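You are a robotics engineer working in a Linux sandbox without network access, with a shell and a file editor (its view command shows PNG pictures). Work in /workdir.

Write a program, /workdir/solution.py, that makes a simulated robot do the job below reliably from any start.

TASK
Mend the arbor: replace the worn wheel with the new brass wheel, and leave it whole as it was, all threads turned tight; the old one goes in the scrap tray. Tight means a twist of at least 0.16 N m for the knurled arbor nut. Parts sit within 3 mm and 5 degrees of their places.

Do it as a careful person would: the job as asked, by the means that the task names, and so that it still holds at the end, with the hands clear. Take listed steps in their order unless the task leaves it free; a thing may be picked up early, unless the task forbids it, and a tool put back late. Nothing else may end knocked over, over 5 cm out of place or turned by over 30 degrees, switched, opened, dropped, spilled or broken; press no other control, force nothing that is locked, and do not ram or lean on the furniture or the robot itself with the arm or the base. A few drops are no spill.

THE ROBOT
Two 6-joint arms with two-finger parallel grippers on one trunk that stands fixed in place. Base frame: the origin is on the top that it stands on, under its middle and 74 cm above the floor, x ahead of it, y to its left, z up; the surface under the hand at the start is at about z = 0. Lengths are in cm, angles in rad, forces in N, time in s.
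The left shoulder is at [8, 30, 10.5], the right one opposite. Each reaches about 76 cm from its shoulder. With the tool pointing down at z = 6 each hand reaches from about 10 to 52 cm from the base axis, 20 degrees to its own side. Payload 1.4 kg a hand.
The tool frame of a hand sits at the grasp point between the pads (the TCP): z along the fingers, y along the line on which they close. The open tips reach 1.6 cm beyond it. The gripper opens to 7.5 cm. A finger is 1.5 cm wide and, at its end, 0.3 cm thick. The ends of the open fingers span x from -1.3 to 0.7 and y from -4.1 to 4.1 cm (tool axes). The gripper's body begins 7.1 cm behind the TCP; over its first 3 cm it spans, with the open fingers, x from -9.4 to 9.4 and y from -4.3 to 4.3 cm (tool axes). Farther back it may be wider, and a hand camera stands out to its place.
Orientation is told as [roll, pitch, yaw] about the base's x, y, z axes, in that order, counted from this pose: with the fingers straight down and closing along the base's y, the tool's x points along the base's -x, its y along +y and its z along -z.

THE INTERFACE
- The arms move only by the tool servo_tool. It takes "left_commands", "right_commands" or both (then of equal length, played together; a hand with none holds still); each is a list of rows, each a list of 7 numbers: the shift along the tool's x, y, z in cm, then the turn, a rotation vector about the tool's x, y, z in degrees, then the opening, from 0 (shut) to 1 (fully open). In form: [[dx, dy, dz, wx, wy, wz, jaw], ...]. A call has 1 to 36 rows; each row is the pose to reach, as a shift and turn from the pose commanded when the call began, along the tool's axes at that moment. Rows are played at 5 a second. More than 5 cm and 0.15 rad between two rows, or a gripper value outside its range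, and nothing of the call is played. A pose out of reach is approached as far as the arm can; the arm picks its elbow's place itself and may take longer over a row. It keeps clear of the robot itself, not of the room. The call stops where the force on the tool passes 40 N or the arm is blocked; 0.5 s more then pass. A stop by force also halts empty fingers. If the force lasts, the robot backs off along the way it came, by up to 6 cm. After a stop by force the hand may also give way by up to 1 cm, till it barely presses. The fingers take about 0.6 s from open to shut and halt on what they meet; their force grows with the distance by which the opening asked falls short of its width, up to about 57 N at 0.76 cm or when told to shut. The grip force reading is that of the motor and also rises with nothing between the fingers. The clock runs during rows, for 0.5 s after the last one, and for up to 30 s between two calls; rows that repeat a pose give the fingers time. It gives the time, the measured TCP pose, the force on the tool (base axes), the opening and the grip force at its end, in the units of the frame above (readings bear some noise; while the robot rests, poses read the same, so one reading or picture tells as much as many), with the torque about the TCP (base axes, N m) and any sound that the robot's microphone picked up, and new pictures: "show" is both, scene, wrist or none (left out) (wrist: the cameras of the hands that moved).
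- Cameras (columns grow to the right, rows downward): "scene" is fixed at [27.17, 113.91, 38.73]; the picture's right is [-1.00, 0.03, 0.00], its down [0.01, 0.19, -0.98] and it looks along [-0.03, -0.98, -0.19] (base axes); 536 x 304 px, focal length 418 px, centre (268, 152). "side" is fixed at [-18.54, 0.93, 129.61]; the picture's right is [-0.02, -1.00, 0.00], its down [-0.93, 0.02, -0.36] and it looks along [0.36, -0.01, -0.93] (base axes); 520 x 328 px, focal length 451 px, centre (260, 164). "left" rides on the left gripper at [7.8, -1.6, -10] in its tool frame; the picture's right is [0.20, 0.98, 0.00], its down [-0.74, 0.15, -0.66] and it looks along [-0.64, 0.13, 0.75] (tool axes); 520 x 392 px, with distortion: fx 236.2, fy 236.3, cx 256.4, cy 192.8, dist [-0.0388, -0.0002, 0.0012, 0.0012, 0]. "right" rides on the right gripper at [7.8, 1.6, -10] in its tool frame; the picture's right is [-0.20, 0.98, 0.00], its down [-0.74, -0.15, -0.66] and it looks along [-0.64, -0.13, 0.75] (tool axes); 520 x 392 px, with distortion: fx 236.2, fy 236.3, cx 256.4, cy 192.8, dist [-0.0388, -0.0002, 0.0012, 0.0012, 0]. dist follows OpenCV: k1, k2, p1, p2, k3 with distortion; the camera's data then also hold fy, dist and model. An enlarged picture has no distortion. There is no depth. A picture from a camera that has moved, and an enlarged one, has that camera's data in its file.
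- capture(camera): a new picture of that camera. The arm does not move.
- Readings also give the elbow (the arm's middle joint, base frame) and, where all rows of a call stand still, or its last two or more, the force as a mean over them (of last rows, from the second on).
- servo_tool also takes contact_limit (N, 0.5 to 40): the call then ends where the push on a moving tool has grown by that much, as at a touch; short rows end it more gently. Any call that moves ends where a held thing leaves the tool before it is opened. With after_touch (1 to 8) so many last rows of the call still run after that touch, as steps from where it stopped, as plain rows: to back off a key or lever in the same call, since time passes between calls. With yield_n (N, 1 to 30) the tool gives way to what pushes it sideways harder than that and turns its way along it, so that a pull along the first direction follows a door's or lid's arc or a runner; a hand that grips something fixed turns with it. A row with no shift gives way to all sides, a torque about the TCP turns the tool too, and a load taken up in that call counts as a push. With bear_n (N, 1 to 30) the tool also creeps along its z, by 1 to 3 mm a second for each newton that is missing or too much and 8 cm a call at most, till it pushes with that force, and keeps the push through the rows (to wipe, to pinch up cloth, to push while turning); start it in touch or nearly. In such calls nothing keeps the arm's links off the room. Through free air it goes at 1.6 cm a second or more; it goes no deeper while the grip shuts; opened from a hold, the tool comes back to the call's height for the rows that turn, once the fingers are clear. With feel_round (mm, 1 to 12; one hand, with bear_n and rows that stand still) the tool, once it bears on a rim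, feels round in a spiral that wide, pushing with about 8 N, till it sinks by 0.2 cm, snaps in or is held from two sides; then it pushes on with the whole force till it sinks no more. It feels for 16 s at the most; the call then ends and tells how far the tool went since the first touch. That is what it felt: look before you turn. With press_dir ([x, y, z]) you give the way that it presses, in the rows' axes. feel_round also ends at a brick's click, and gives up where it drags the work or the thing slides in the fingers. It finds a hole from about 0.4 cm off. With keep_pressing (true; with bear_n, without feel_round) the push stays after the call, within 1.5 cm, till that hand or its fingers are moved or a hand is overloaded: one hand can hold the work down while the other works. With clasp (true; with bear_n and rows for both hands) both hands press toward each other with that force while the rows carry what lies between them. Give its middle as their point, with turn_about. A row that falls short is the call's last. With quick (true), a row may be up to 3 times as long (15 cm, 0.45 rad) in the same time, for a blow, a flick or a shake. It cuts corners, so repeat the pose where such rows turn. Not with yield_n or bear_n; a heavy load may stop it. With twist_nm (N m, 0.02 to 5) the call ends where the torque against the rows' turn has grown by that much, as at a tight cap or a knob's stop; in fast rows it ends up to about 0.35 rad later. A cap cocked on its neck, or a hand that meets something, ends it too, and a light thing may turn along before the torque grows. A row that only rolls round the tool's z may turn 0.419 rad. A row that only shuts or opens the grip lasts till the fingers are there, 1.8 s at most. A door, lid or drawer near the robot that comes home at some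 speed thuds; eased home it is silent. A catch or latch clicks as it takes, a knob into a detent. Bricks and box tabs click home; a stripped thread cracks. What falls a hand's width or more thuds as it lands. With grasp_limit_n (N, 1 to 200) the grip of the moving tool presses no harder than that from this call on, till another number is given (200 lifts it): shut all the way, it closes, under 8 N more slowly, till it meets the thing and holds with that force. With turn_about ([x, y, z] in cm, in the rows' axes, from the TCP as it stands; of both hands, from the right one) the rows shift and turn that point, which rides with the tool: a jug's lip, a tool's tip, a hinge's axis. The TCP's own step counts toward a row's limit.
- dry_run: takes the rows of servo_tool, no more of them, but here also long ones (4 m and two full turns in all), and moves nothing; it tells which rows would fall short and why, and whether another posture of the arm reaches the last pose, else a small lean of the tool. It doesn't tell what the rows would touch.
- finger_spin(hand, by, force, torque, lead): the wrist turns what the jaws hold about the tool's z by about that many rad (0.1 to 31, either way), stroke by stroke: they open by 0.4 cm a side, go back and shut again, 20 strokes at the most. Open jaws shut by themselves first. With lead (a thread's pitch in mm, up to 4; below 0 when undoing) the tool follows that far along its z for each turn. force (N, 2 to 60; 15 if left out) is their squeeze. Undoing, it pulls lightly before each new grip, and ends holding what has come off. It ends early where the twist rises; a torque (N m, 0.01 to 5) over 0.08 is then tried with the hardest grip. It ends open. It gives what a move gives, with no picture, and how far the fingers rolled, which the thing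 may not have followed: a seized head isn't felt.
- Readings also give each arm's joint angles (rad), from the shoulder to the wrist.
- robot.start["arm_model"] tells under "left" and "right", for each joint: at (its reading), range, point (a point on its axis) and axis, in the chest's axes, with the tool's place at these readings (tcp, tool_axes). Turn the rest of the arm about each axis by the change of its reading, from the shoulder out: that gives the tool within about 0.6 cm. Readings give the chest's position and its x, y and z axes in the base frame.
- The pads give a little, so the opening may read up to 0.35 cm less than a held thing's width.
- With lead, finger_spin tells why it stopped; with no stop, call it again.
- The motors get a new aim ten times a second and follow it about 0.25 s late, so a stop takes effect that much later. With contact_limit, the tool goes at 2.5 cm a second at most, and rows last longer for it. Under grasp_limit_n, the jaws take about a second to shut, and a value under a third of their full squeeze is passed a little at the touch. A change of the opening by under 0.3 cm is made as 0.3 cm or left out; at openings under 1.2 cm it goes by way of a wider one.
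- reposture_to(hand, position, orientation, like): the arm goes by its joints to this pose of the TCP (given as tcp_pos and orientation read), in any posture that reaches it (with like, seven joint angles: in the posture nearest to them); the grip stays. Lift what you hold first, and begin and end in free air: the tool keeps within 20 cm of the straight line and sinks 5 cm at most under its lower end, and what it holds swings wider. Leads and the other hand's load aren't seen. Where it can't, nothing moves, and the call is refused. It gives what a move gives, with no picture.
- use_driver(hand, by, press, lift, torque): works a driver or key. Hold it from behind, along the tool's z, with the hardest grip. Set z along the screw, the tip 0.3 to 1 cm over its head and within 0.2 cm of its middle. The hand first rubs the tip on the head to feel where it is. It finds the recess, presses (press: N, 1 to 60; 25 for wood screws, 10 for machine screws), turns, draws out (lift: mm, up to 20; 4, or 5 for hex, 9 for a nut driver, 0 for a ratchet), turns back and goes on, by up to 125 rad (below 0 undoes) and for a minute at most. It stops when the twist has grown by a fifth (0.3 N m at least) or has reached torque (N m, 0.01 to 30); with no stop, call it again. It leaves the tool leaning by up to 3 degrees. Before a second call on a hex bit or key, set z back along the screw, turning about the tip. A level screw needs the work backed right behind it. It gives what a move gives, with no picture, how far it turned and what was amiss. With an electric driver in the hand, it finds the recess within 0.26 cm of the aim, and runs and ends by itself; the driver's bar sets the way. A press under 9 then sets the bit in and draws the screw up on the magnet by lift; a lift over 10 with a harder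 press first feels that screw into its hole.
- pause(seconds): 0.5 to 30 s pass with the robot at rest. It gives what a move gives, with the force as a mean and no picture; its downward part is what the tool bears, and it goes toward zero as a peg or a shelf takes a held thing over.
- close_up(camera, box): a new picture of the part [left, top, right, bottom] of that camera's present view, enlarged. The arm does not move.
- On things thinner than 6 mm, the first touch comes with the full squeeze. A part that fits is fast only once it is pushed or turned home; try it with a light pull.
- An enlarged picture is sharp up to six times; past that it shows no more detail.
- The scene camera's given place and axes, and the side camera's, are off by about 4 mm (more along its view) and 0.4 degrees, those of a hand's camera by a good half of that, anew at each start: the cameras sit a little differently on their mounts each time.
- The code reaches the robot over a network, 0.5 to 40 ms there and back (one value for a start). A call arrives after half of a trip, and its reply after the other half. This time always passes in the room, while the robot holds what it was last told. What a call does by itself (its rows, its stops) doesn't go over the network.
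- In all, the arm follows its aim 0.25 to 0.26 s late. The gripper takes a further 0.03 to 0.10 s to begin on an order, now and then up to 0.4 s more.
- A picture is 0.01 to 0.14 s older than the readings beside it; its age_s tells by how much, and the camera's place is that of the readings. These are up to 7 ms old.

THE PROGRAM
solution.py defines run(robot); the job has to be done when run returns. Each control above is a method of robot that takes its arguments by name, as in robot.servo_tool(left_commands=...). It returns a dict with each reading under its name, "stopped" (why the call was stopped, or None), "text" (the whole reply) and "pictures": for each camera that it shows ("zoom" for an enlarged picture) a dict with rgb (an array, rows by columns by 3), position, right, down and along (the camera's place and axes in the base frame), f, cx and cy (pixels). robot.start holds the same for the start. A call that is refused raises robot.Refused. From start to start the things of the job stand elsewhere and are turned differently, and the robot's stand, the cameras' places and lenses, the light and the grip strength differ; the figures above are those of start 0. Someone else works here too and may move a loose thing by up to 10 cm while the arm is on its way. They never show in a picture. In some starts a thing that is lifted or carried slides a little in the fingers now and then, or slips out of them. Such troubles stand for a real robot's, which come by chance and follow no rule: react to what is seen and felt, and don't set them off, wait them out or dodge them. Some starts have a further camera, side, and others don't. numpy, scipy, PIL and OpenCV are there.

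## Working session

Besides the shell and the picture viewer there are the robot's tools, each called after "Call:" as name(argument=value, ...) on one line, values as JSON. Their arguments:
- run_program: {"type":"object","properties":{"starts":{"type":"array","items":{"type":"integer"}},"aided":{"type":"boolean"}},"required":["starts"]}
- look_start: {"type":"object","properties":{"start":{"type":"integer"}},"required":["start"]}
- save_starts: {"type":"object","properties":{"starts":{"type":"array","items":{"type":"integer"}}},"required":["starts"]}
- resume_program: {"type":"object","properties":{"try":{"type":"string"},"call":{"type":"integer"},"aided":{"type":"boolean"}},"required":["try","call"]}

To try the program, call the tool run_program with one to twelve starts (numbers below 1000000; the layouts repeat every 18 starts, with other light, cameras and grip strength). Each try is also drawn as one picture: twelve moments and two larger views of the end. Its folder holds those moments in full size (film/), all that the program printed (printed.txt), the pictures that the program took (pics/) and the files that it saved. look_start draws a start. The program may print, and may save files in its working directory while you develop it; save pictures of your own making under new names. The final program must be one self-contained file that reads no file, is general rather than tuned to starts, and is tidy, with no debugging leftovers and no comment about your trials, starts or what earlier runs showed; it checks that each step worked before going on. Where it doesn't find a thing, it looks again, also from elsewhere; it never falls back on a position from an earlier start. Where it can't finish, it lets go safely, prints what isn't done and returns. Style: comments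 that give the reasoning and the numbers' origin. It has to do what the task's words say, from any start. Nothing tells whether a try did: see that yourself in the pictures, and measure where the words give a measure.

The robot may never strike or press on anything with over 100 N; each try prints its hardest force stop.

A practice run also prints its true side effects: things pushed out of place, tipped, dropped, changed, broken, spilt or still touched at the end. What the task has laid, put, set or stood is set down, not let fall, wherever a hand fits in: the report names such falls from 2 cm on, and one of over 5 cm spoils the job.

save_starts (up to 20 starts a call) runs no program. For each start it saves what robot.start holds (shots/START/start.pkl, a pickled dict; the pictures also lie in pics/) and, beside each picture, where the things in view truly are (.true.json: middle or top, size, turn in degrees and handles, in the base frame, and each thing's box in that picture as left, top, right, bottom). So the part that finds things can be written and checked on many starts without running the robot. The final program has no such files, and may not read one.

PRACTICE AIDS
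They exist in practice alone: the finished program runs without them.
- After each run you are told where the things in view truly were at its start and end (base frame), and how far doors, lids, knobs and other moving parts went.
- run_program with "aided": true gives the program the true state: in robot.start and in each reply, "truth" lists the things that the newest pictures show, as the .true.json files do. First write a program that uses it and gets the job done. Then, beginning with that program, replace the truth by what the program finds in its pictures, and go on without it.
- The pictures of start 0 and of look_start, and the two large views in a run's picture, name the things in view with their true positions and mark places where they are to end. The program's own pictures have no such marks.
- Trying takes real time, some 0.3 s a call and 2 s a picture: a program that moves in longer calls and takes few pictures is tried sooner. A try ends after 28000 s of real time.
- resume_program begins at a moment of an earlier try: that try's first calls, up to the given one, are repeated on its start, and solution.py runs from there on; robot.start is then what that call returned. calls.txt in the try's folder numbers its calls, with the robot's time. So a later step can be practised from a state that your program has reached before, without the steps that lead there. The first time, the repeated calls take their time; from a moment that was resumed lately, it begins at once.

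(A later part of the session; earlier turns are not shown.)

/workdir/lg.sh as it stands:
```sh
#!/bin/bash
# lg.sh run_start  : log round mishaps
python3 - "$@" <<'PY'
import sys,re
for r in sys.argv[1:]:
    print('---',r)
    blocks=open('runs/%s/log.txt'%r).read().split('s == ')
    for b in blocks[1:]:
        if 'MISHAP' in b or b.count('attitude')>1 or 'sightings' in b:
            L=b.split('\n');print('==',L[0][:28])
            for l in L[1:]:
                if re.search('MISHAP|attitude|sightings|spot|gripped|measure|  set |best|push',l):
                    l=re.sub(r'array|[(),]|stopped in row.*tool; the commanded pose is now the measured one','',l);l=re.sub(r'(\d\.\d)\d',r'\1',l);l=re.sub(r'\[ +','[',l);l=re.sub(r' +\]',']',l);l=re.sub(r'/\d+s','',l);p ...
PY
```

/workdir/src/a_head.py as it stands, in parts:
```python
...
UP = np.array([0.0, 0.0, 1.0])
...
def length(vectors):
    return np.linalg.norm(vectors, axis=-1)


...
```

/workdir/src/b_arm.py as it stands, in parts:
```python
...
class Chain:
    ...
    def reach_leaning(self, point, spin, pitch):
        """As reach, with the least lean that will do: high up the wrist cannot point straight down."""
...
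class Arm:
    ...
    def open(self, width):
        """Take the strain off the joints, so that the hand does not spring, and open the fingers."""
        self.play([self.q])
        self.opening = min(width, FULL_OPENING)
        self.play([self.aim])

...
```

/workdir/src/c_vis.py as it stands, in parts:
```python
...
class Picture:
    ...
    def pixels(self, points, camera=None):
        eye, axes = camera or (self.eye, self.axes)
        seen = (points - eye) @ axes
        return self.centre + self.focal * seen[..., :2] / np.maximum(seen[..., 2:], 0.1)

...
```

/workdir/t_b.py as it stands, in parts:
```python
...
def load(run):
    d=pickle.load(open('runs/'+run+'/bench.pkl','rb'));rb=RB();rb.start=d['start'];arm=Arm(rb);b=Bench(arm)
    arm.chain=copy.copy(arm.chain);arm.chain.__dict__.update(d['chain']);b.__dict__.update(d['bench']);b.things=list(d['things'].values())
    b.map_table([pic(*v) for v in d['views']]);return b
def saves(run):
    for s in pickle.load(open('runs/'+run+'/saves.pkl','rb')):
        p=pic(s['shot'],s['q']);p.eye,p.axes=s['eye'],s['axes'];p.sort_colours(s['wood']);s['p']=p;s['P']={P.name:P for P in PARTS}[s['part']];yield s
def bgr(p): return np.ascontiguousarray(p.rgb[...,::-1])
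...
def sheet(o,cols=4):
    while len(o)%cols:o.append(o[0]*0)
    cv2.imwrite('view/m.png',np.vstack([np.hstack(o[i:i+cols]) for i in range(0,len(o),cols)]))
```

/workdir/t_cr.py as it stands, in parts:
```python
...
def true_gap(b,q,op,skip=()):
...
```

Call:
run_program(starts=[3,9,12,0,5,16], aided=true)

```text
start 3: the program ran to its end; ended at 1452 s after 877 calls; force stops 0; side effects: none; picture: runs/022_start3/film.png
truly, at the start (base frame, cm): steel wire wheel middle [31.5, 5.0, 6.5], turned -90.0 degrees; brass wheel middle [10.9, 1.5, 0.6], turned 103.0 degrees; stripping disc middle [31.5, 5.0, 11.4], turned -90.0 degrees; arbor flange middle [31.5, 5.0, 12.5], turned -90.0 degrees; knurled arbor nut middle [31.5, 5.0, 13.8], turned -90.0 degrees; worn wheel middle [31.5, 5.0, 8.9], turned -90.0 degrees; scrap top [35.1, -16.5, 0.4], turned -67.0 degrees; pedal body middle [40.5, 30.5, 3.9], turned -90.0 degrees; pedal dust cap middle [32.5, 28.2, 1.1], turned -90.0 degrees; knurled axle nut middle [32.5, 34.5, 0.6], turned -90.0 degrees; small green bearing middle [26.0, 34.5, 1.7], turned -90.0 degrees; scrap tray middle [35.1, -16.5, 1.4], turned -67.0 degrees; large red bearing middle [26.0, 40.0, 1.7], turned -90.0 degrees; pedal reflector middle [26.0, 45.6, 3.7], turned -90.0 degrees; pedal reflector middle [26.0, 49.2, 3.7], turned -90.0 degrees; pedal parts board middle [26.0, 51.0, 1.2], turned -90.0 degrees
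truly, at the end (base frame, cm): steel wire wheel middle [31.5, 5.0, 6.5], turned -90.0 degrees; brass wheel middle [31.5, 5.0, 8.9], turned 107.0 degrees; stripping disc middle [31.5, 5.0, 11.4], turned 136.0 degrees; arbor flange middle [31.5, 5.0, 12.5], turned -151.0 degrees; knurled arbor nut middle [31.5, 5.0, 13.8], turned 121.0 degrees; worn wheel middle [35.4, -16.3, 1.0], turned -89.0 degrees; scrap top [35.1, -16.5, 0.4], turned -67.0 degrees; scrap tray middle [35.1, -16.5, 1.4], turned -67.0 degrees; small green bearing middle [26.0, 34.5, 1.7], turned -90.0 degrees; pedal dust cap middle [32.5, 28.2, 1.1], turned -90.0 degrees; knurled axle nut middle [32.5, 34.5, 0.6], turned -90.0 degrees; pedal body middle [40.7, 30.7, 3.9], turned -87.0 degrees; large red bearing middle [26.0, 40.0, 1.7], turned -90.0 degrees; pedal reflector middle [26.0, 45.6, 3.7], turned -90.0 degrees; pedal reflector middle [26.0, 49.2, 3.7], turned -90.0 degrees; pedal parts board middle [26.0, 51.0, 1.2], turned -90.0 degrees
Mishap: SIMDROP
Mishap: SIMDROP
Mishap: SIMDROP
Mishap: stopped in row 6 (left hand): the held thing left the tool; the commanded pose is now the measured one
Mishap: stopped in row 1 (left hand): the held thing left the tool; the commanded pose is now the measured one
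The arbor is mended and the worn wheel is in the scrap tray.

start 9: the program ran to its end; ended at 496 s after 454 calls; force stops 0; side effects: pd outer tipped; pd outer was pushed out of place; picture: runs/022_start9/film.png
truly, at the start (base frame, cm): arbor flange middle [26.5, 5.0, 5.5], turned -90.0 degrees; steel wire wheel middle [26.5, 5.0, 6.5], turned -90.0 degrees; arbor spacer middle [26.5, 5.0, 7.7], turned -90.0 degrees; brass wheel middle [16.2, 14.4, 0.6], turned 110.0 degrees; arbor spacer middle [26.5, 5.0, 10.1], turned -90.0 degrees; stripping disc middle [26.5, 5.0, 11.4], turned -90.0 degrees; arbor flange middle [26.5, 5.0, 12.5], turned -90.0 degrees; knurled arbor nut middle [26.5, 5.0, 13.8], turned -90.0 degrees; worn wheel middle [26.5, 5.0, 8.9], turned -90.0 degrees; scrap top [18.0, -8.3, 0.4], turned -73.0 degrees; pedal body middle [35.5, 30.5, 3.9], turned -90.0 degrees; pedal dust cap middle [27.5, 28.2, 1.1], turned -90.0 degrees; knurled axle nut middle [27.5, 34.5, 0.6], turned -90.0 degrees; pedal reflector middle [21.0, 45.6, 3.7], turned -90.0 degrees; pedal leaflet middle [57.4, 51.0, 13.3], turned -90.0 degrees; pedal reflector middle [21.0, 49.2, 3.7], turned -90.0 degrees
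truly, at the end (base frame, cm): arbor flange middle [26.5, 5.0, 5.5], turned -90.0 degrees; steel wire wheel middle [26.5, 5.0, 6.5], turned -90.0 degrees; arbor spacer middle [26.5, 5.0, 7.7], turned -90.0 degrees; brass wheel middle [16.2, 14.4, 0.6], turned 110.0 degrees; arbor spacer middle [26.5, 5.0, 10.1], turned -90.0 degrees; stripping disc middle [26.5, 5.0, 11.4], turned -90.0 degrees; arbor flange middle [26.5, 5.0, 12.5], turned -89.0 degrees; knurled arbor nut middle [8.9, 51.7, 0.9], turned 53.0 degrees; worn wheel middle [26.5, 5.0, 8.9], turned -90.0 degrees; scrap top [18.0, -8.3, 0.4], turned -73.0 degrees; pedal body middle [35.5, 30.5, 3.9], turned -90.0 degrees; pedal dust cap middle [27.5, 28.2, 1.1], turned -90.0 degrees; knurled axle nut middle [27.6, 34.5, 0.6], turned -90.0 degrees; small green bearing middle [24.1, 31.2, 1.0], turned -116.0 degrees; large red bearing middle [20.9, 40.0, 1.7], turned -90.0 degrees; pedal parts board middle [20.9, 51.0, 1.2], turned -90.0 degrees
Mishap: SIMDROP
Mishap: SIMDROP
Stopped, as the nut was not found where the hand can take it. Not done: take off the nut, take off the flange, take off the stripping disc, take off the spacer, scrap the worn wheel, put on the brass wheel, put on the spacer, put on the stripping disc, put on the flange, screw on and tighten the nut.

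start 12: the program ran to its end; ended at 466 s after 321 calls; force stops 0; side effects: none; picture: runs/022_start12/film.png
truly, at the start (base frame, cm): steel wire wheel middle [26.5, 5.0, 6.5], turned -90.0 degrees; brass wheel middle [20.8, 17.1, 0.6], turned -137.0 degrees; stripping disc middle [26.5, 5.0, 11.4], turned -90.0 degrees; arbor flange middle [26.5, 5.0, 12.5], turned -90.0 degrees; knurled arbor nut middle [26.5, 5.0, 13.8], turned -90.0 degrees; worn wheel middle [26.5, 5.0, 8.9], turned -90.0 degrees; scrap top [26.3, -9.9, 0.4], turned -71.0 degrees; pedal body middle [35.5, 30.5, 3.9], turned -90.0 degrees; pedal dust cap middle [27.5, 28.2, 1.1], turned -90.0 degrees; pedal reflector middle [21.0, 45.6, 3.7], turned -90.0 degrees; scrap tray middle [26.3, -9.9, 1.4], turned -71.0 degrees; pedal leaflet middle [57.4, 51.0, 13.3], turned -90.0 degrees; pedal reflector middle [21.0, 49.2, 3.7], turned -90.0 degrees; arbor leaflet middle [46.1, 0.6, 13.3], turned -89.0 degrees; pedal parts board middle [21.0, 51.0, 1.2], turned -90.0 degrees; pedal reflector middle [21.0, 52.8, 3.7], turned -90.0 degrees
truly, at the end (base frame, cm): steel wire wheel middle [26.5, 5.0, 6.5], turned -90.0 degrees; stripping disc middle [26.5, 5.0, 11.4], turned -90.0 degrees; arbor flange middle [26.5, 5.0, 12.5], turned -90.0 degrees; knurled arbor nut middle [5.4, 1.6, 1.5], turned 124.0 degrees; worn wheel middle [26.5, 5.0, 8.9], turned -90.0 degrees; scrap top [26.3, -9.9, 0.4], turned -71.0 degrees; pedal body middle [35.5, 30.5, 3.9], turned -90.0 degrees; pedal dust cap middle [27.5, 28.2, 1.1], turned -90.0 degrees; pedal reflector middle [21.0, 45.6, 3.7], turned -90.0 degrees; scrap tray middle [26.3, -9.9, 1.4], turned -71.0 degrees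; pedal reflector middle [21.0, 49.2, 3.7], turned -90.0 degrees; pedal reflector middle [21.0, 52.8, 3.7], turned -90.0 degrees; pedal parts board middle [21.0, 51.0, 1.2], turned -90.0 degrees; pedal reflector middle [21.0, 56.4, 3.7], turned -90.0 degrees; arbor leaflet middle [48.0, 3.1, 13.3], turned -94.0 degrees; pedal leaflet middle [58.2, 51.2, 13.3], turned -91.0 degrees
Mishap: SIMDROP
Stopped, as the nut was not found where the hand can take it. Not done: take off the nut, take off the flange, take off the stripping disc, take off the spacer, scrap the worn wheel, put on the brass wheel, put on the spacer, put on the stripping disc, put on the flange, screw on and tighten the nut.

start 0: the program ran to its end; ended at 1360 s after 800 calls; force stops 0; side effects: none; picture: runs/022_start0/film.png
truly, at the start (base frame, cm): steel wire wheel middle [26.5, 5.0, 6.5], turned -90.0 degrees; arbor spacer middle [26.5, 5.0, 7.7], turned -90.0 degrees; brass wheel middle [26.8, 19.8, 0.6], turned 10.0 degrees; stripping disc middle [26.5, 5.0, 11.4], turned -90.0 degrees; arbor flange middle [26.5, 5.0, 12.5], turned -90.0 degrees; knurled arbor nut middle [26.5, 5.0, 13.8], turned -90.0 degrees; worn wheel middle [26.5, 5.0, 8.9], turned -90.0 degrees; scrap top [31.8, -14.0, 0.4], turned -107.0 degrees; pedal body middle [35.5, 30.5, 3.9], turned -90.0 degrees; pedal dust cap middle [27.5, 28.2, 1.1], turned -90.0 degrees; knurled axle nut middle [27.5, 34.5, 0.6], turned -90.0 degrees; scrap tray middle [31.8, -14.0, 1.4], turned -107.0 degrees; small green bearing middle [21.0, 34.5, 1.7], turned -90.0 degrees; large red bearing middle [21.0, 40.0, 1.7], turned -90.0 degrees; pedal reflector middle [21.0, 45.6, 3.7], turned -90.0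 degrees; pedal leaflet middle [57.4, 51.0, 13.3], turned -90.0 degrees
truly, at the end (base frame, cm): steel wire wheel middle [26.5, 5.0, 6.5], turned -90.0 degrees; brass wheel middle [26.5, 5.0, 8.9], turned -1.0 degrees; stripping disc middle [26.5, 5.0, 11.4], turned -96.0 degrees; arbor flange middle [26.5, 5.0, 12.5], turned -108.0 degrees; knurled arbor nut middle [26.5, 5.0, 13.8], turned 27.0 degrees; worn wheel middle [32.2, -13.9, 1.0], turned -68.0 degrees; scrap top [31.8, -14.0, 0.4], turned -107.0 degrees; pedal body middle [35.5, 30.5, 3.9], turned -90.0 degrees; pedal dust cap middle [27.5, 28.2, 1.1], turned -90.0 degrees; scrap tray middle [31.8, -14.0, 1.4], turned -107.0 degrees; knurled axle nut middle [27.5, 34.5, 0.6], turned -90.0 degrees; small green bearing middle [21.0, 34.5, 1.7], turned -90.0 degrees; large red bearing middle [21.0, 40.0, 1.7], turned -90.0 degrees; pedal reflector middle [21.0, 45.6, 3.7], turned -90.0 degrees; pedal reflector middle [21.0, 49.2, 3.7], turned -90.0 degrees; pedal reflector middle [21.0, 52.8, 3.7], turned -90.0 degrees
Mishap: SIMDROP
Mishap: SIMDROP
Mishap: SIMDROP
Mishap: stopped in row 12 (left hand): the held thing left the tool; the commanded pose is now the measured one
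Mishap: stopped in row 1 (left hand): the held thing left the tool; the commanded pose is now the measured one
The arbor is mended and the worn wheel is in the scrap tray.

start 5: the program ran to its end; ended at 785 s after 643 calls; force stops 0; side effects: none; picture: runs/022_start5/film.png
truly, at the start (base frame, cm): steel wire wheel middle [31.5, 5.0, 6.5], turned -90.0 degrees; brass wheel middle [30.8, 18.0, 0.6], turned -129.0 degrees; stripping disc middle [31.5, 5.0, 11.4], turned -90.0 degrees; arbor flange middle [31.5, 5.0, 12.5], turned -90.0 degrees; knurled arbor nut middle [31.5, 5.0, 13.8], turned -90.0 degrees; worn wheel middle [31.5, 5.0, 8.9], turned -90.0 degrees; scrap top [32.4, -15.1, 0.4], turned -116.0 degrees; pedal body middle [40.5, 30.5, 3.9], turned -90.0 degrees; pedal dust cap middle [32.5, 28.2, 1.1], turned -90.0 degrees; knurled axle nut middle [32.5, 34.5, 0.6], turned -90.0 degrees; small green bearing middle [26.0, 34.5, 1.7], turned -90.0 degrees; scrap tray middle [32.4, -15.1, 1.4], turned -116.0 degrees; large red bearing middle [26.0, 40.0, 1.7], turned -90.0 degrees; pedal reflector middle [26.0, 45.6, 3.7], turned -90.0 degrees; pedal reflector middle [26.0, 49.2, 3.7], turned -90.0 degrees; pedal parts board middle [26.0, 51.0, 1.2], turned -90.0 degrees
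truly, at the end (base frame, cm): steel wire wheel middle [31.5, 5.0, 6.5], turned -90.0 degrees; brass wheel middle [30.8, 18.0, 0.6], turned -129.0 degrees; stripping disc middle [31.5, 5.0, 11.4], turned -89.0 degrees; arbor flange middle [23.9, 4.7, 1.6], turned 28.0 degrees; knurled arbor nut middle [20.8, 1.7, 0.9], turned 14.0 degrees; worn wheel middle [31.5, 5.0, 8.9], turned -90.0 degrees; scrap top [32.4, -15.1, 0.4], turned -116.0 degrees; pedal body middle [40.5, 30.5, 3.9], turned -90.0 degrees; pedal dust cap middle [32.5, 28.2, 1.1], turned -90.0 degrees; scrap tray middle [32.4, -15.1, 1.4], turned -116.0 degrees; small green bearing middle [26.0, 34.5, 1.7], turned -90.0 degrees; knurled axle nut middle [32.5, 34.5, 0.6], turned -90.0 degrees; large red bearing middle [26.0, 40.0, 1.7], turned -90.0 degrees; pedal reflector middle [26.0, 45.6, 3.7], turned -90.0 degrees; pedal reflector middle [26.0, 49.2, 3.7], turned -90.0 degrees; pedal reflector middle [26.0, 52.8, 3.7], turned -90.0 degrees
Mishap: SIMDROP
Mishap: SIMDROP
Mishap: SIMDROP
Mishap: a pose was out of reach
Stopped, as the flange was not found where the hand can take it. Not done: take off the flange, take off the stripping disc, take off the spacer, scrap the worn wheel, put on the brass wheel, put on the spacer, put on the stripping disc, put on the flange, screw on and tighten the nut.

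start 16: the program ran to its end; ended at 1094 s after 623 calls; force stops 0; side effects: none; picture: runs/022_start16/film.png
truly, at the start (base frame, cm): arbor flange middle [26.5, 5.0, 5.5], turned -90.0 degrees; steel wire wheel middle [26.5, 5.0, 6.5], turned -90.0 degrees; arbor spacer middle [26.5, 5.0, 7.7], turned -90.0 degrees; brass wheel middle [35.5, 8.4, 0.6], turned -8.0 degrees; arbor spacer middle [26.5, 5.0, 10.1], turned -90.0 degrees; stripping disc middle [26.5, 5.0, 11.4], turned -90.0 degrees; arbor flange middle [26.5, 5.0, 12.5], turned -90.0 degrees; knurled arbor nut middle [26.5, 5.0, 13.8], turned -90.0 degrees; worn wheel middle [26.5, 5.0, 8.9], turned -90.0 degrees; scrap top [20.5, -9.7, 0.4], turned -116.0 degrees; pedal body middle [35.5, 30.5, 3.9], turned -90.0 degrees; pedal dust cap middle [27.5, 28.2, 1.1], turned -90.0 degrees; pedal reflector middle [21.0, 45.6, 3.7], turned -90.0 degrees; pedal leaflet middle [57.4, 51.0, 13.3], turned -90.0 degrees; pedal reflector middle [21.0, 49.2, 3.7], turned -90.0 degrees; arbor leaflet middle [51.5, 3.0, 13.3], turned -89.0 degrees
truly, at the end (base frame, cm): arbor flange middle [26.5, 5.0, 5.5], turned -90.0 degrees; steel wire wheel middle [26.5, 5.0, 6.5], turned -90.0 degrees; arbor spacer middle [26.5, 5.0, 7.7], turned -90.0 degrees; brass wheel middle [26.5, 5.0, 8.9], turned -110.0 degrees; arbor spacer middle [26.5, 5.0, 10.1], turned 175.0 degrees; stripping disc middle [26.5, 5.0, 11.4], turned -135.0 degrees; arbor flange middle [26.5, 5.0, 12.5], turned -119.0 degrees; knurled arbor nut middle [26.5, 5.0, 13.8], turned -133.0 degrees; worn wheel middle [20.8, -9.7, 1.0], turned -93.0 degrees; scrap top [20.5, -9.7, 0.4], turned -116.0 degrees;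 pedal body middle [35.7, 30.7, 3.9], turned -88.0 degrees; pedal dust cap middle [27.5, 28.2, 1.1], turned -90.0 degrees; pedal reflector middle [21.0, 45.6, 3.7], turned -90.0 degrees; pedal reflector middle [21.0, 49.2, 3.7], turned -90.0 degrees; scrap tray middle [20.5, -9.7, 1.4], turned -116.0 degrees; pedal reflector middle [21.0, 52.8, 3.7], turned -90.0 degrees
Mishap: SIMDROP
Mishap: SIMDROP
Mishap: SIMDROP
The arbor is mended and the worn wheel is in the scrap tray.
```

```bash
cd /workdir && ./lg.sh 022_start9 022_start12 022_start5 | cut -c1-125 | awk '/---/{n=0} n++<42'; cat > t_hit.py <<'EOF'
from t_cr import *
for r in sys.argv[1:]:
    b=load(r);ch=b.arm.chain;print('--',r);last=None
    for l in open('runs/%s/trace.txt'%r):
        m=re.match(r'(\d+) \S+ (\S+) g\[(.*?)\].* w(\S+) \[(.*?)\]',l);g=np.array(m[3].split(),float);sp,pi=np.array(m[5].split(),float)
        q=ch.reach_leaning(g,sp,pi)
        if q is None:continue
        t=true_gap(b,q,float(m[4]),('brass wheel','scrap tray'))
        if t[0]<.3 and (t[1],m[2][-9:])!=last:print(m[1],m[2],g,sp,pi,round(t[0],1),t[1]);last=(t[1],m[2][-9:])
EOF
python3 t_hit.py 022_start3 022_start16 022_start12 022_start9
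```

```text
--- 022_start9
== take off the nut ({'brass wh
118 spot [26. 16. 0.] 30 4.7 85
120 MISHAP nut SIMDROP [26.5 8.7 17.7] T[22.8 32.7 0.3] y58 t23
149 sightings nut [[23. 32.5 0.] [24.7 53. 0.] [49. 19.5 0.] [21.5 57. 0.]] new [[23.2 32.7 0.]]
151 attitude [23. 32.5 0.] 45 12 12 15.3
156 measure nut [23. 32.5 0.] T[22.8 32.7 0.3] y58 t23
158 attitude [22.6 32.5 0.5] 0 0 16 30.9
164 measure nut [22.6 32.5 0.5] T[22.8 32.7 0.3] y58 t23
166 measure nut [22.5 32.3 0.5] T[22.8 32.7 0.3] y58 t23
171 gripped [0.6 0.0 0.1] [-1.7 0. 1.5] 3.2
173 spot [26. 17.5 0.] 0 6.9 87
175 MISHAP nut SIMDROP [24.4 28.3 17.3] T[8.9 51.7 0.0] y53 t180
204 sightings nut [[24.5 52.7 0.] [49. 19.5 0.]] new [[24.2 31.2 0.]]
207 attitude [24.5 52.7 0.] 30 12 12 111.7
212 measure nut [24.5 52.7 0.] T[8.9 51.7 0.0] y53 t180
214 measure nut [19.7 56.2 0.] T[8.9 51.7 0.0] y53 t180
215 measure nut [19.7 50.5 0.] T[8.9 51.7 0.0] y53 t180
216 attitude [49. 19.5 0.] -75 42 42 89.9
222 measure nut [49. 19.5 0.] T[8.9 51.7 0.0] y53 t180
224 attitude [24.2 31.2 0.] 30 12 12 6.5
230 measure nut [24.2 31.2 0.] T[8.9 51.7 0.0] y53 t180
258 sightings nut [[9. 51.2 0.] [-10. 45. 0.] [49. 19.5 0.] [52.2 57.5 0.] [21.7 57.5 0.]] new [[24.2 31.2 0.]]
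434 attitude [49. 19.5 0.] -75 42 42 83.1
439 measure nut [49. 19.5 0.] T[8.9 51.7 0.0] y53 t180
442 attitude [24.2 31.2 0.] -45 12 12 0.5
448 measure nut [24.2 31.2 0.] T[8.9 51.7 0.0] y53 t180
--- 022_start12
== take off the nut ({'brass wh
117 spot [17. -0.5 0.] -30 4.6 131
119 MISHAP nut SIMDROP [21.3 1.9 17.4] T[5.5 1.8 0.8] y178 t107
148 sightings nut [[5.5 1.5 0.] [23.7 53.2 0.] [23.7 57.7 0.]] new [[5.7 0.7 0.] [17.2 55.7 0.] [43.7 56. 0.] [23.7 64.7 0.] 
152 attitude [23.7 53.2 0.] -15 0 0 111.4
157 measure nut [23.7 53.2 0.] T[5.4 1.6 0.6] y124 t90
159 attitude [23.7 57.7 0.] -105 -30 -30 106.4
165 measure nut [23.7 57.7 0.] T[5.4 1.6 0.6] y124 t90
167 attitude [17.2 55.7 0.] -45 -30 -30 235.4
173 measure nut [17.2 55.7 0.] T[5.4 1.6 0.6] y124 t90
175 attitude [43.7 56. 0.] -30 34 34 30.3
181 measure nut [43.7 56. 0.] T[5.4 1.6 0.6] y124 t90
209 sightings nut [[5.5 1.7 0.] [-10. 45. 0.] [51.2 58.2 0.]] new [[5.7 0.7 0.] [17.2 55.7 0.] [43.7 56. 0.] [23.7 64.7 0.] [
292 attitude [51.2 58.2 0.] 0 42 42 79.2
298 measure nut [51.2 58.2 0.] T[5.4 1.6 0.6] y124 t90
300 attitude [17.2 55.7 0.] 90 12 12 8.3
306 measure nut [17.2 55.7 0.] T[5.4 1.6 0.6] y124 t90
308 measure nut [18. 43.7 0.] T[5.4 1.6 0.6] y124 t90
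309 attitude [43.7 56. 0.] -30 34 34 15.9
315 measure nut [43.7 56. 0.] T[5.4 1.6 0.6] y124 t90
--- 022_start5
== take off the flange 
141 spot [20. 8.5 0.] -30 3.1 152
143 MISHAP flange SIMDROP [26.9 5.5 17.7] T[24.1 3.4 0.0] y-13 t180
172 sightings flange [[23. 3.2 0.] [47.5 -4.7 0.] [52.7 33.7 0.] [49.2 7. 0.] [53. 41.5 0.] [53. 49. 0.] [15.2 50.2 0.] [15.5
173 attitude [23. 3.2 0.] -75 0 0 21.0
178 measure flange [23. 3.2 0.] T[24.1 3.4 0.0] y-13 t180
180 measure flange [22.9 3.2 0.] T[24.1 3.4 0.0] y-13 t180
184 gripped [0.0 -0.0 -0.0] [-1.4 2.8 0.3] 3.0
186 spot [20. 10. 0.] -30 9.7 150
188 MISHAP flange SIMDROP [20.5 9.1 17.3] T[25.3 5. 0.0] y25 t180
217 sightings flange [[24.2 4.7 0.] [52.7 42.7 0.] [52.7 33.7 0.] [49.2 5.5 0.] [52.7 51. 0.] [15.5 52.7 0.] [15.5 56.7 0.] [
218 attitude [24.2 4.7 0.] -105 -30 -30 34.0
223 measure flange [24.2 4.7 0.] T[25.3 5. 0.0] y25 t180
223 best 0.8 [24.2 4.7 -0.0] [0.1 -0.1 0.9] 0.8 [24.2 4.7 -0.1] [-0.2 0.0 0.9] 0.8 [24.1 4.7 -0.0] [0.2 -0.0 0.9]
225 measure flange [24.3 4.8 0.3] T[25.3 5. 0.0] y25 t180
229 gripped [0.0 -0.0 0.1] [-0.8 -0.7 0.1] 3.0
231 spot [20. 8.5 0.] -90 25.2 149
233 MISHAP flange SIMDROP [22.2 6.4 17.4] T[23.9 4.7 1.1] y28 t90
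262 sightings flange [[47.5 -4.5 0.] [52.7 42.5 0.] [49.2 5.7 0.] [53. 50.2 0.] [50.7 17. 0.] [15.2 50.2 0.] [15.2 56.2 0.]] 
263 attitude [47.5 -4.5 0.] 30 42 42 52.3
268 measure flange [47.5 -4.5 0.] T[23.9 4.7 1.1] y28 t90
270 measure flange [47.7 -3. 0.] T[23.9 4.7 1.1] y28 t90
271 measure flange [56.7 2.2 0.] T[23.9 4.7 1.1] y28 t90
272 measure flange [49.2 4.7 0.] T[23.9 4.7 1.1] y28 t90
273 attitude [52.7 42.5 0.] -105 0 0 50.6
279 measure flange [52.7 42.5 0.] T[23.9 4.7 1.1] y28 t90
280 attitude [51.9 42.9 1.3] -15 42 -47 54.3
286 measure flange [51.9 42.9 1.3] T[23.9 4.7 1.1] y28 t90
288 measure flange [52.7 41. 0.] T[23.9 4.7 1.1] y28 t90
289 measure flange [52.7 48.7 0.] T[23.9 4.7 1.1] y28 t90
290 attitude [49.2 5.7 0.] 15 42 42 63.2
296 measure flange [49.2 5.7 0.] T[23.9 4.7 1.1] y28 t90
298 measure flange [50.2 11.5 0.] T[23.9 4.7 1.1] y28 t90
299 measure flange [49.7 6.7 0.] T[23.9 4.7 1.1] y28 t90
300 attitude [23.7 3.7 0.] -90 -30 -30 24.1
306 measure flange [23.7 3.7 0.] T[23.9 4.7 1.1] y28 t90
319 attitude [-10. 14.5 0.] 105 12 12 272.4
321 MISHAP flange a pose was out of reach [3.7 7.8 17.1] T[23.9 4.7 1.1] y28 t90
350 sightings flange [[52.7 34. 0.] [49.2 7. 0.] [52.7 48.5 0.] [51. 18.5 0.] [15.5 52.5 0.] [15.5 56.7 0.]] new [[37.7 59.5 
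351 attitude [52.7 34. 0.] 75 12 12 48.5
356 measure flange [52.7 34. 0.] T[23.9 4.7 1.1] y28 t90
-- 022_start3
392 _play4<glide<line [39.44 17.58  0.53] -0.0 -1.0 0.1 arbor leaflet
393 _play4<open<set_down [39.38 17.56  0.54] -0.0 -1.0 0.2 arbor leaflet
581 _play4<settle<pick_up [29.78 17.9   0.91] 90.0 -30.0 0.2 pedal dust cap
583 _play4<close<grip [29.85 17.92  0.92] 90.0 -30.0 -0.2 pedal dust cap
-- 022_start16
389 _play4<glide<line [35.7   9.08  0.7 ] 90.0 12.0 -0.1 arbor leaflet
390 _play4<settle<pick_up [35.83  9.05  0.75] 90.0 12.0 -0.2 arbor leaflet
-- 022_start12
297 _play4<glide<line [51.56 58.33 10.38] -0.0 43.0 -2.0 pedal leaflet
-- 022_start9
168 _play4<glide<line [22.21 32.67  1.79] -1.0 -1.0 -0.1 small green bearing
169 _play4<settle<pick_up [22.22 32.68  1.79] -1.0 0.0 -0.1 small green bearing
171 _play4<close<grip [23.05 32.52  1.84] 0.0 1.0 -0.0 small green bearing
221 _play4<glide<line [49.24 18.79 15.48] -73.0 48.0 -0.4 arbor leaflet
435 _play4<fly<look_close [48.79 19.17 18.18] -75.0 45.0 0.3 arbor leaflet
438 _play4<glide<line [48.91 19.15 11.89] -74.0 44.0 -1.2 arbor leaflet
```

```bash
cd /workdir && ./lg.sh 022_start3 022_start16 022_start0 | grep -E "^--|^==|MISHAP|attitude" | cut -c1-110; python3 - <<'EOF'
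from t_b import *
o=[]
for r in sorted(glob.glob('runs/022_*')):
    seen=set()
    for s in saves(r[5:]):
        m=re.search(r'T\[(.*?)\] y\S+ t(\d+)',s['truth'])
        if s['tag']=='table' and m and 5<int(m.group(2))<(181 if s['part'] in('nut','flange') else 175) and s['truth'] not in seen:
            p=s['p'];T=np.array(m.group(1).split(),float)+s['arbor'];c=p.pixels(T+.7*UP)
            if length(T-s['more'][0])<3:
                seen.add(s['truth']);M=np.array([[1.2,0,130-1.2*c[0]],[0,1.2,130-1.2*c[1]]]);im=cv2.warpAffine(bgr(p),M,(260,260),flags=cv2.INTER_CUBIC);cv2.putText(im,r[14:]+s['part'][:4]+m.group(2)+' %d'%s['n'],(3,14),0,.5,(0,255,255));o.append(im)
sheet(o,6)
EOF
```

```text
--- 022_start3
== take off the nut ({'brass wh
154 MISHAP nut SIMDROP [27.8 1.7 17.3] T[16.8 -6.7 0.0] y-25 t180
184 attitude [17.7 -6.7 0.] -30 12 12 0.9
192 attitude [18.1 -7.2 -0.4] -90 -30 150 142.8
== take off the stripping disc 
259 MISHAP stripping disc SIMDROP [28.9 8.6 18.1] T[31.5 5. 10.7] y-90 t0
289 attitude [25. 12.2 0.] 0 18 18 6.9
== put on the brass wheel 
370 attitude [12.2 1. 0.] 30 0 0 17.8
396 attitude [39.5 17.5 0.] 0 12 12 0.0
== screw on and tighten the nut
531 attitude [23. -0.5 0.] -15 12 12 0.2
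537 attitude [23.4 -1.7 -0.4] -75 -30 150 141.7
563 attitude [29. 19. 0.] 0 12 12 0.0
570 attitude [30.4 18.0 -0.4] 90 -30 150 137.3
596 attitude [29. 19. 0.] 0 12 12 0.0
603 attitude [30.2 17.5 -0.4] 60 -30 150 136.7
620 MISHAP nut SIMDROP [28.6 18.6 17.0] T[35.3 15.7 0.0] y174 t0
650 attitude [36.5 15.2 0.] 15 12 12 0.2
662 MISHAP nut [36.6 15.1 3.2] T[35.3 15.7 0.0] y175 t0
665 MISHAP nut [36.6 15.1 3.3] T[35.3 15.7 0.0] y175 t0
696 attitude [36.2 15.2 0.] 45 0 0 8.0
702 attitude [36.6 15.1 -0.4] -60 42 -135 126.5
709 attitude [36.6 15.0 0.] 45 0 0 7.4
735 attitude [23. -0.5 0.] 0 12 12 0.0
--- 022_start16
== take off the nut ({'brass wh
121 MISHAP nut SIMDROP [23.5 6.6 17.8] T[15.3 6.5 0.0] y66 t0
151 attitude [15.5 6.7 0.] 0 12 12 1.4
166 MISHAP nut SIMDROP [20.6 9.3 17.3] T[19.2 9.5 0.0] y87 t0
196 attitude [19.5 9.7 0.] -105 0 0 10.5
== take off the spacer 
289 MISHAP spacer SIMDROP [23.3 0.1 17.4] T[21.8 0.8 0.5] y-112 t31
319 attitude [22.2 1. 0.] -45 0 0 42.9
325 attitude [22.2 1.0 0.4] 90 42 23 46.7
--- 022_start0
== take off the nut ({'brass wh
122 MISHAP nut SIMDROP [24.9 2.4 17.6] T[26.5 5. 13.8] y29 t0
151 MISHAP nut SIMDROP [24.9 2.6 17.5] T[29. -1.1 0.5] y83 t153
181 attitude [28.2 -1.2 0.] 15 0 0 48.8
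187 attitude [28.4 -1.3 -0.4] 15 0 180 199.1
196 attitude [28.3 -1.0 0.2] 15 0 5 61.4
203 attitude [24. 52.5 0.] -45 -30 -30 79.7
212 attitude [28.5 -2. 0.] 15 12 12 37.3
== take off the spacer 
303 MISHAP spacer SIMDROP [27.9 6.8 17.3] 
333 attitude [30.5 16.7 0.] 0 12 12 0.4
== screw on and tighten the nut
535 attitude [20. -5. 0.] 0 12 12 0.0
541 attitude [20.3 -5.3 -0.4] -75 -30 150 142.1
567 attitude [14. -6.5 0.] -45 12 12 0.5
578 attitude [13.8 -8.4 -0.4] 15 0 180 151.2
602 attitude [14. -6.5 0.] -45 12 12 0.5
609 attitude [13.8 -6.1 -0.4] 75 -30 150 139.0
635 attitude [14. -6.5 0.] -45 12 12 0.5
646 attitude [14.4 -8.0 -0.4] 15 0 180 151.2
660 MISHAP nut [14.9 -8.1 17.4] T[15.3 -9.4 0.0] y3 t1
663 MISHAP nut [14.9 -8.1 17.3] T[15.3 -9.4 0.0] y4 t0
693 attitude [14.5 -9.5 0.] 0 12 12 0.0
```

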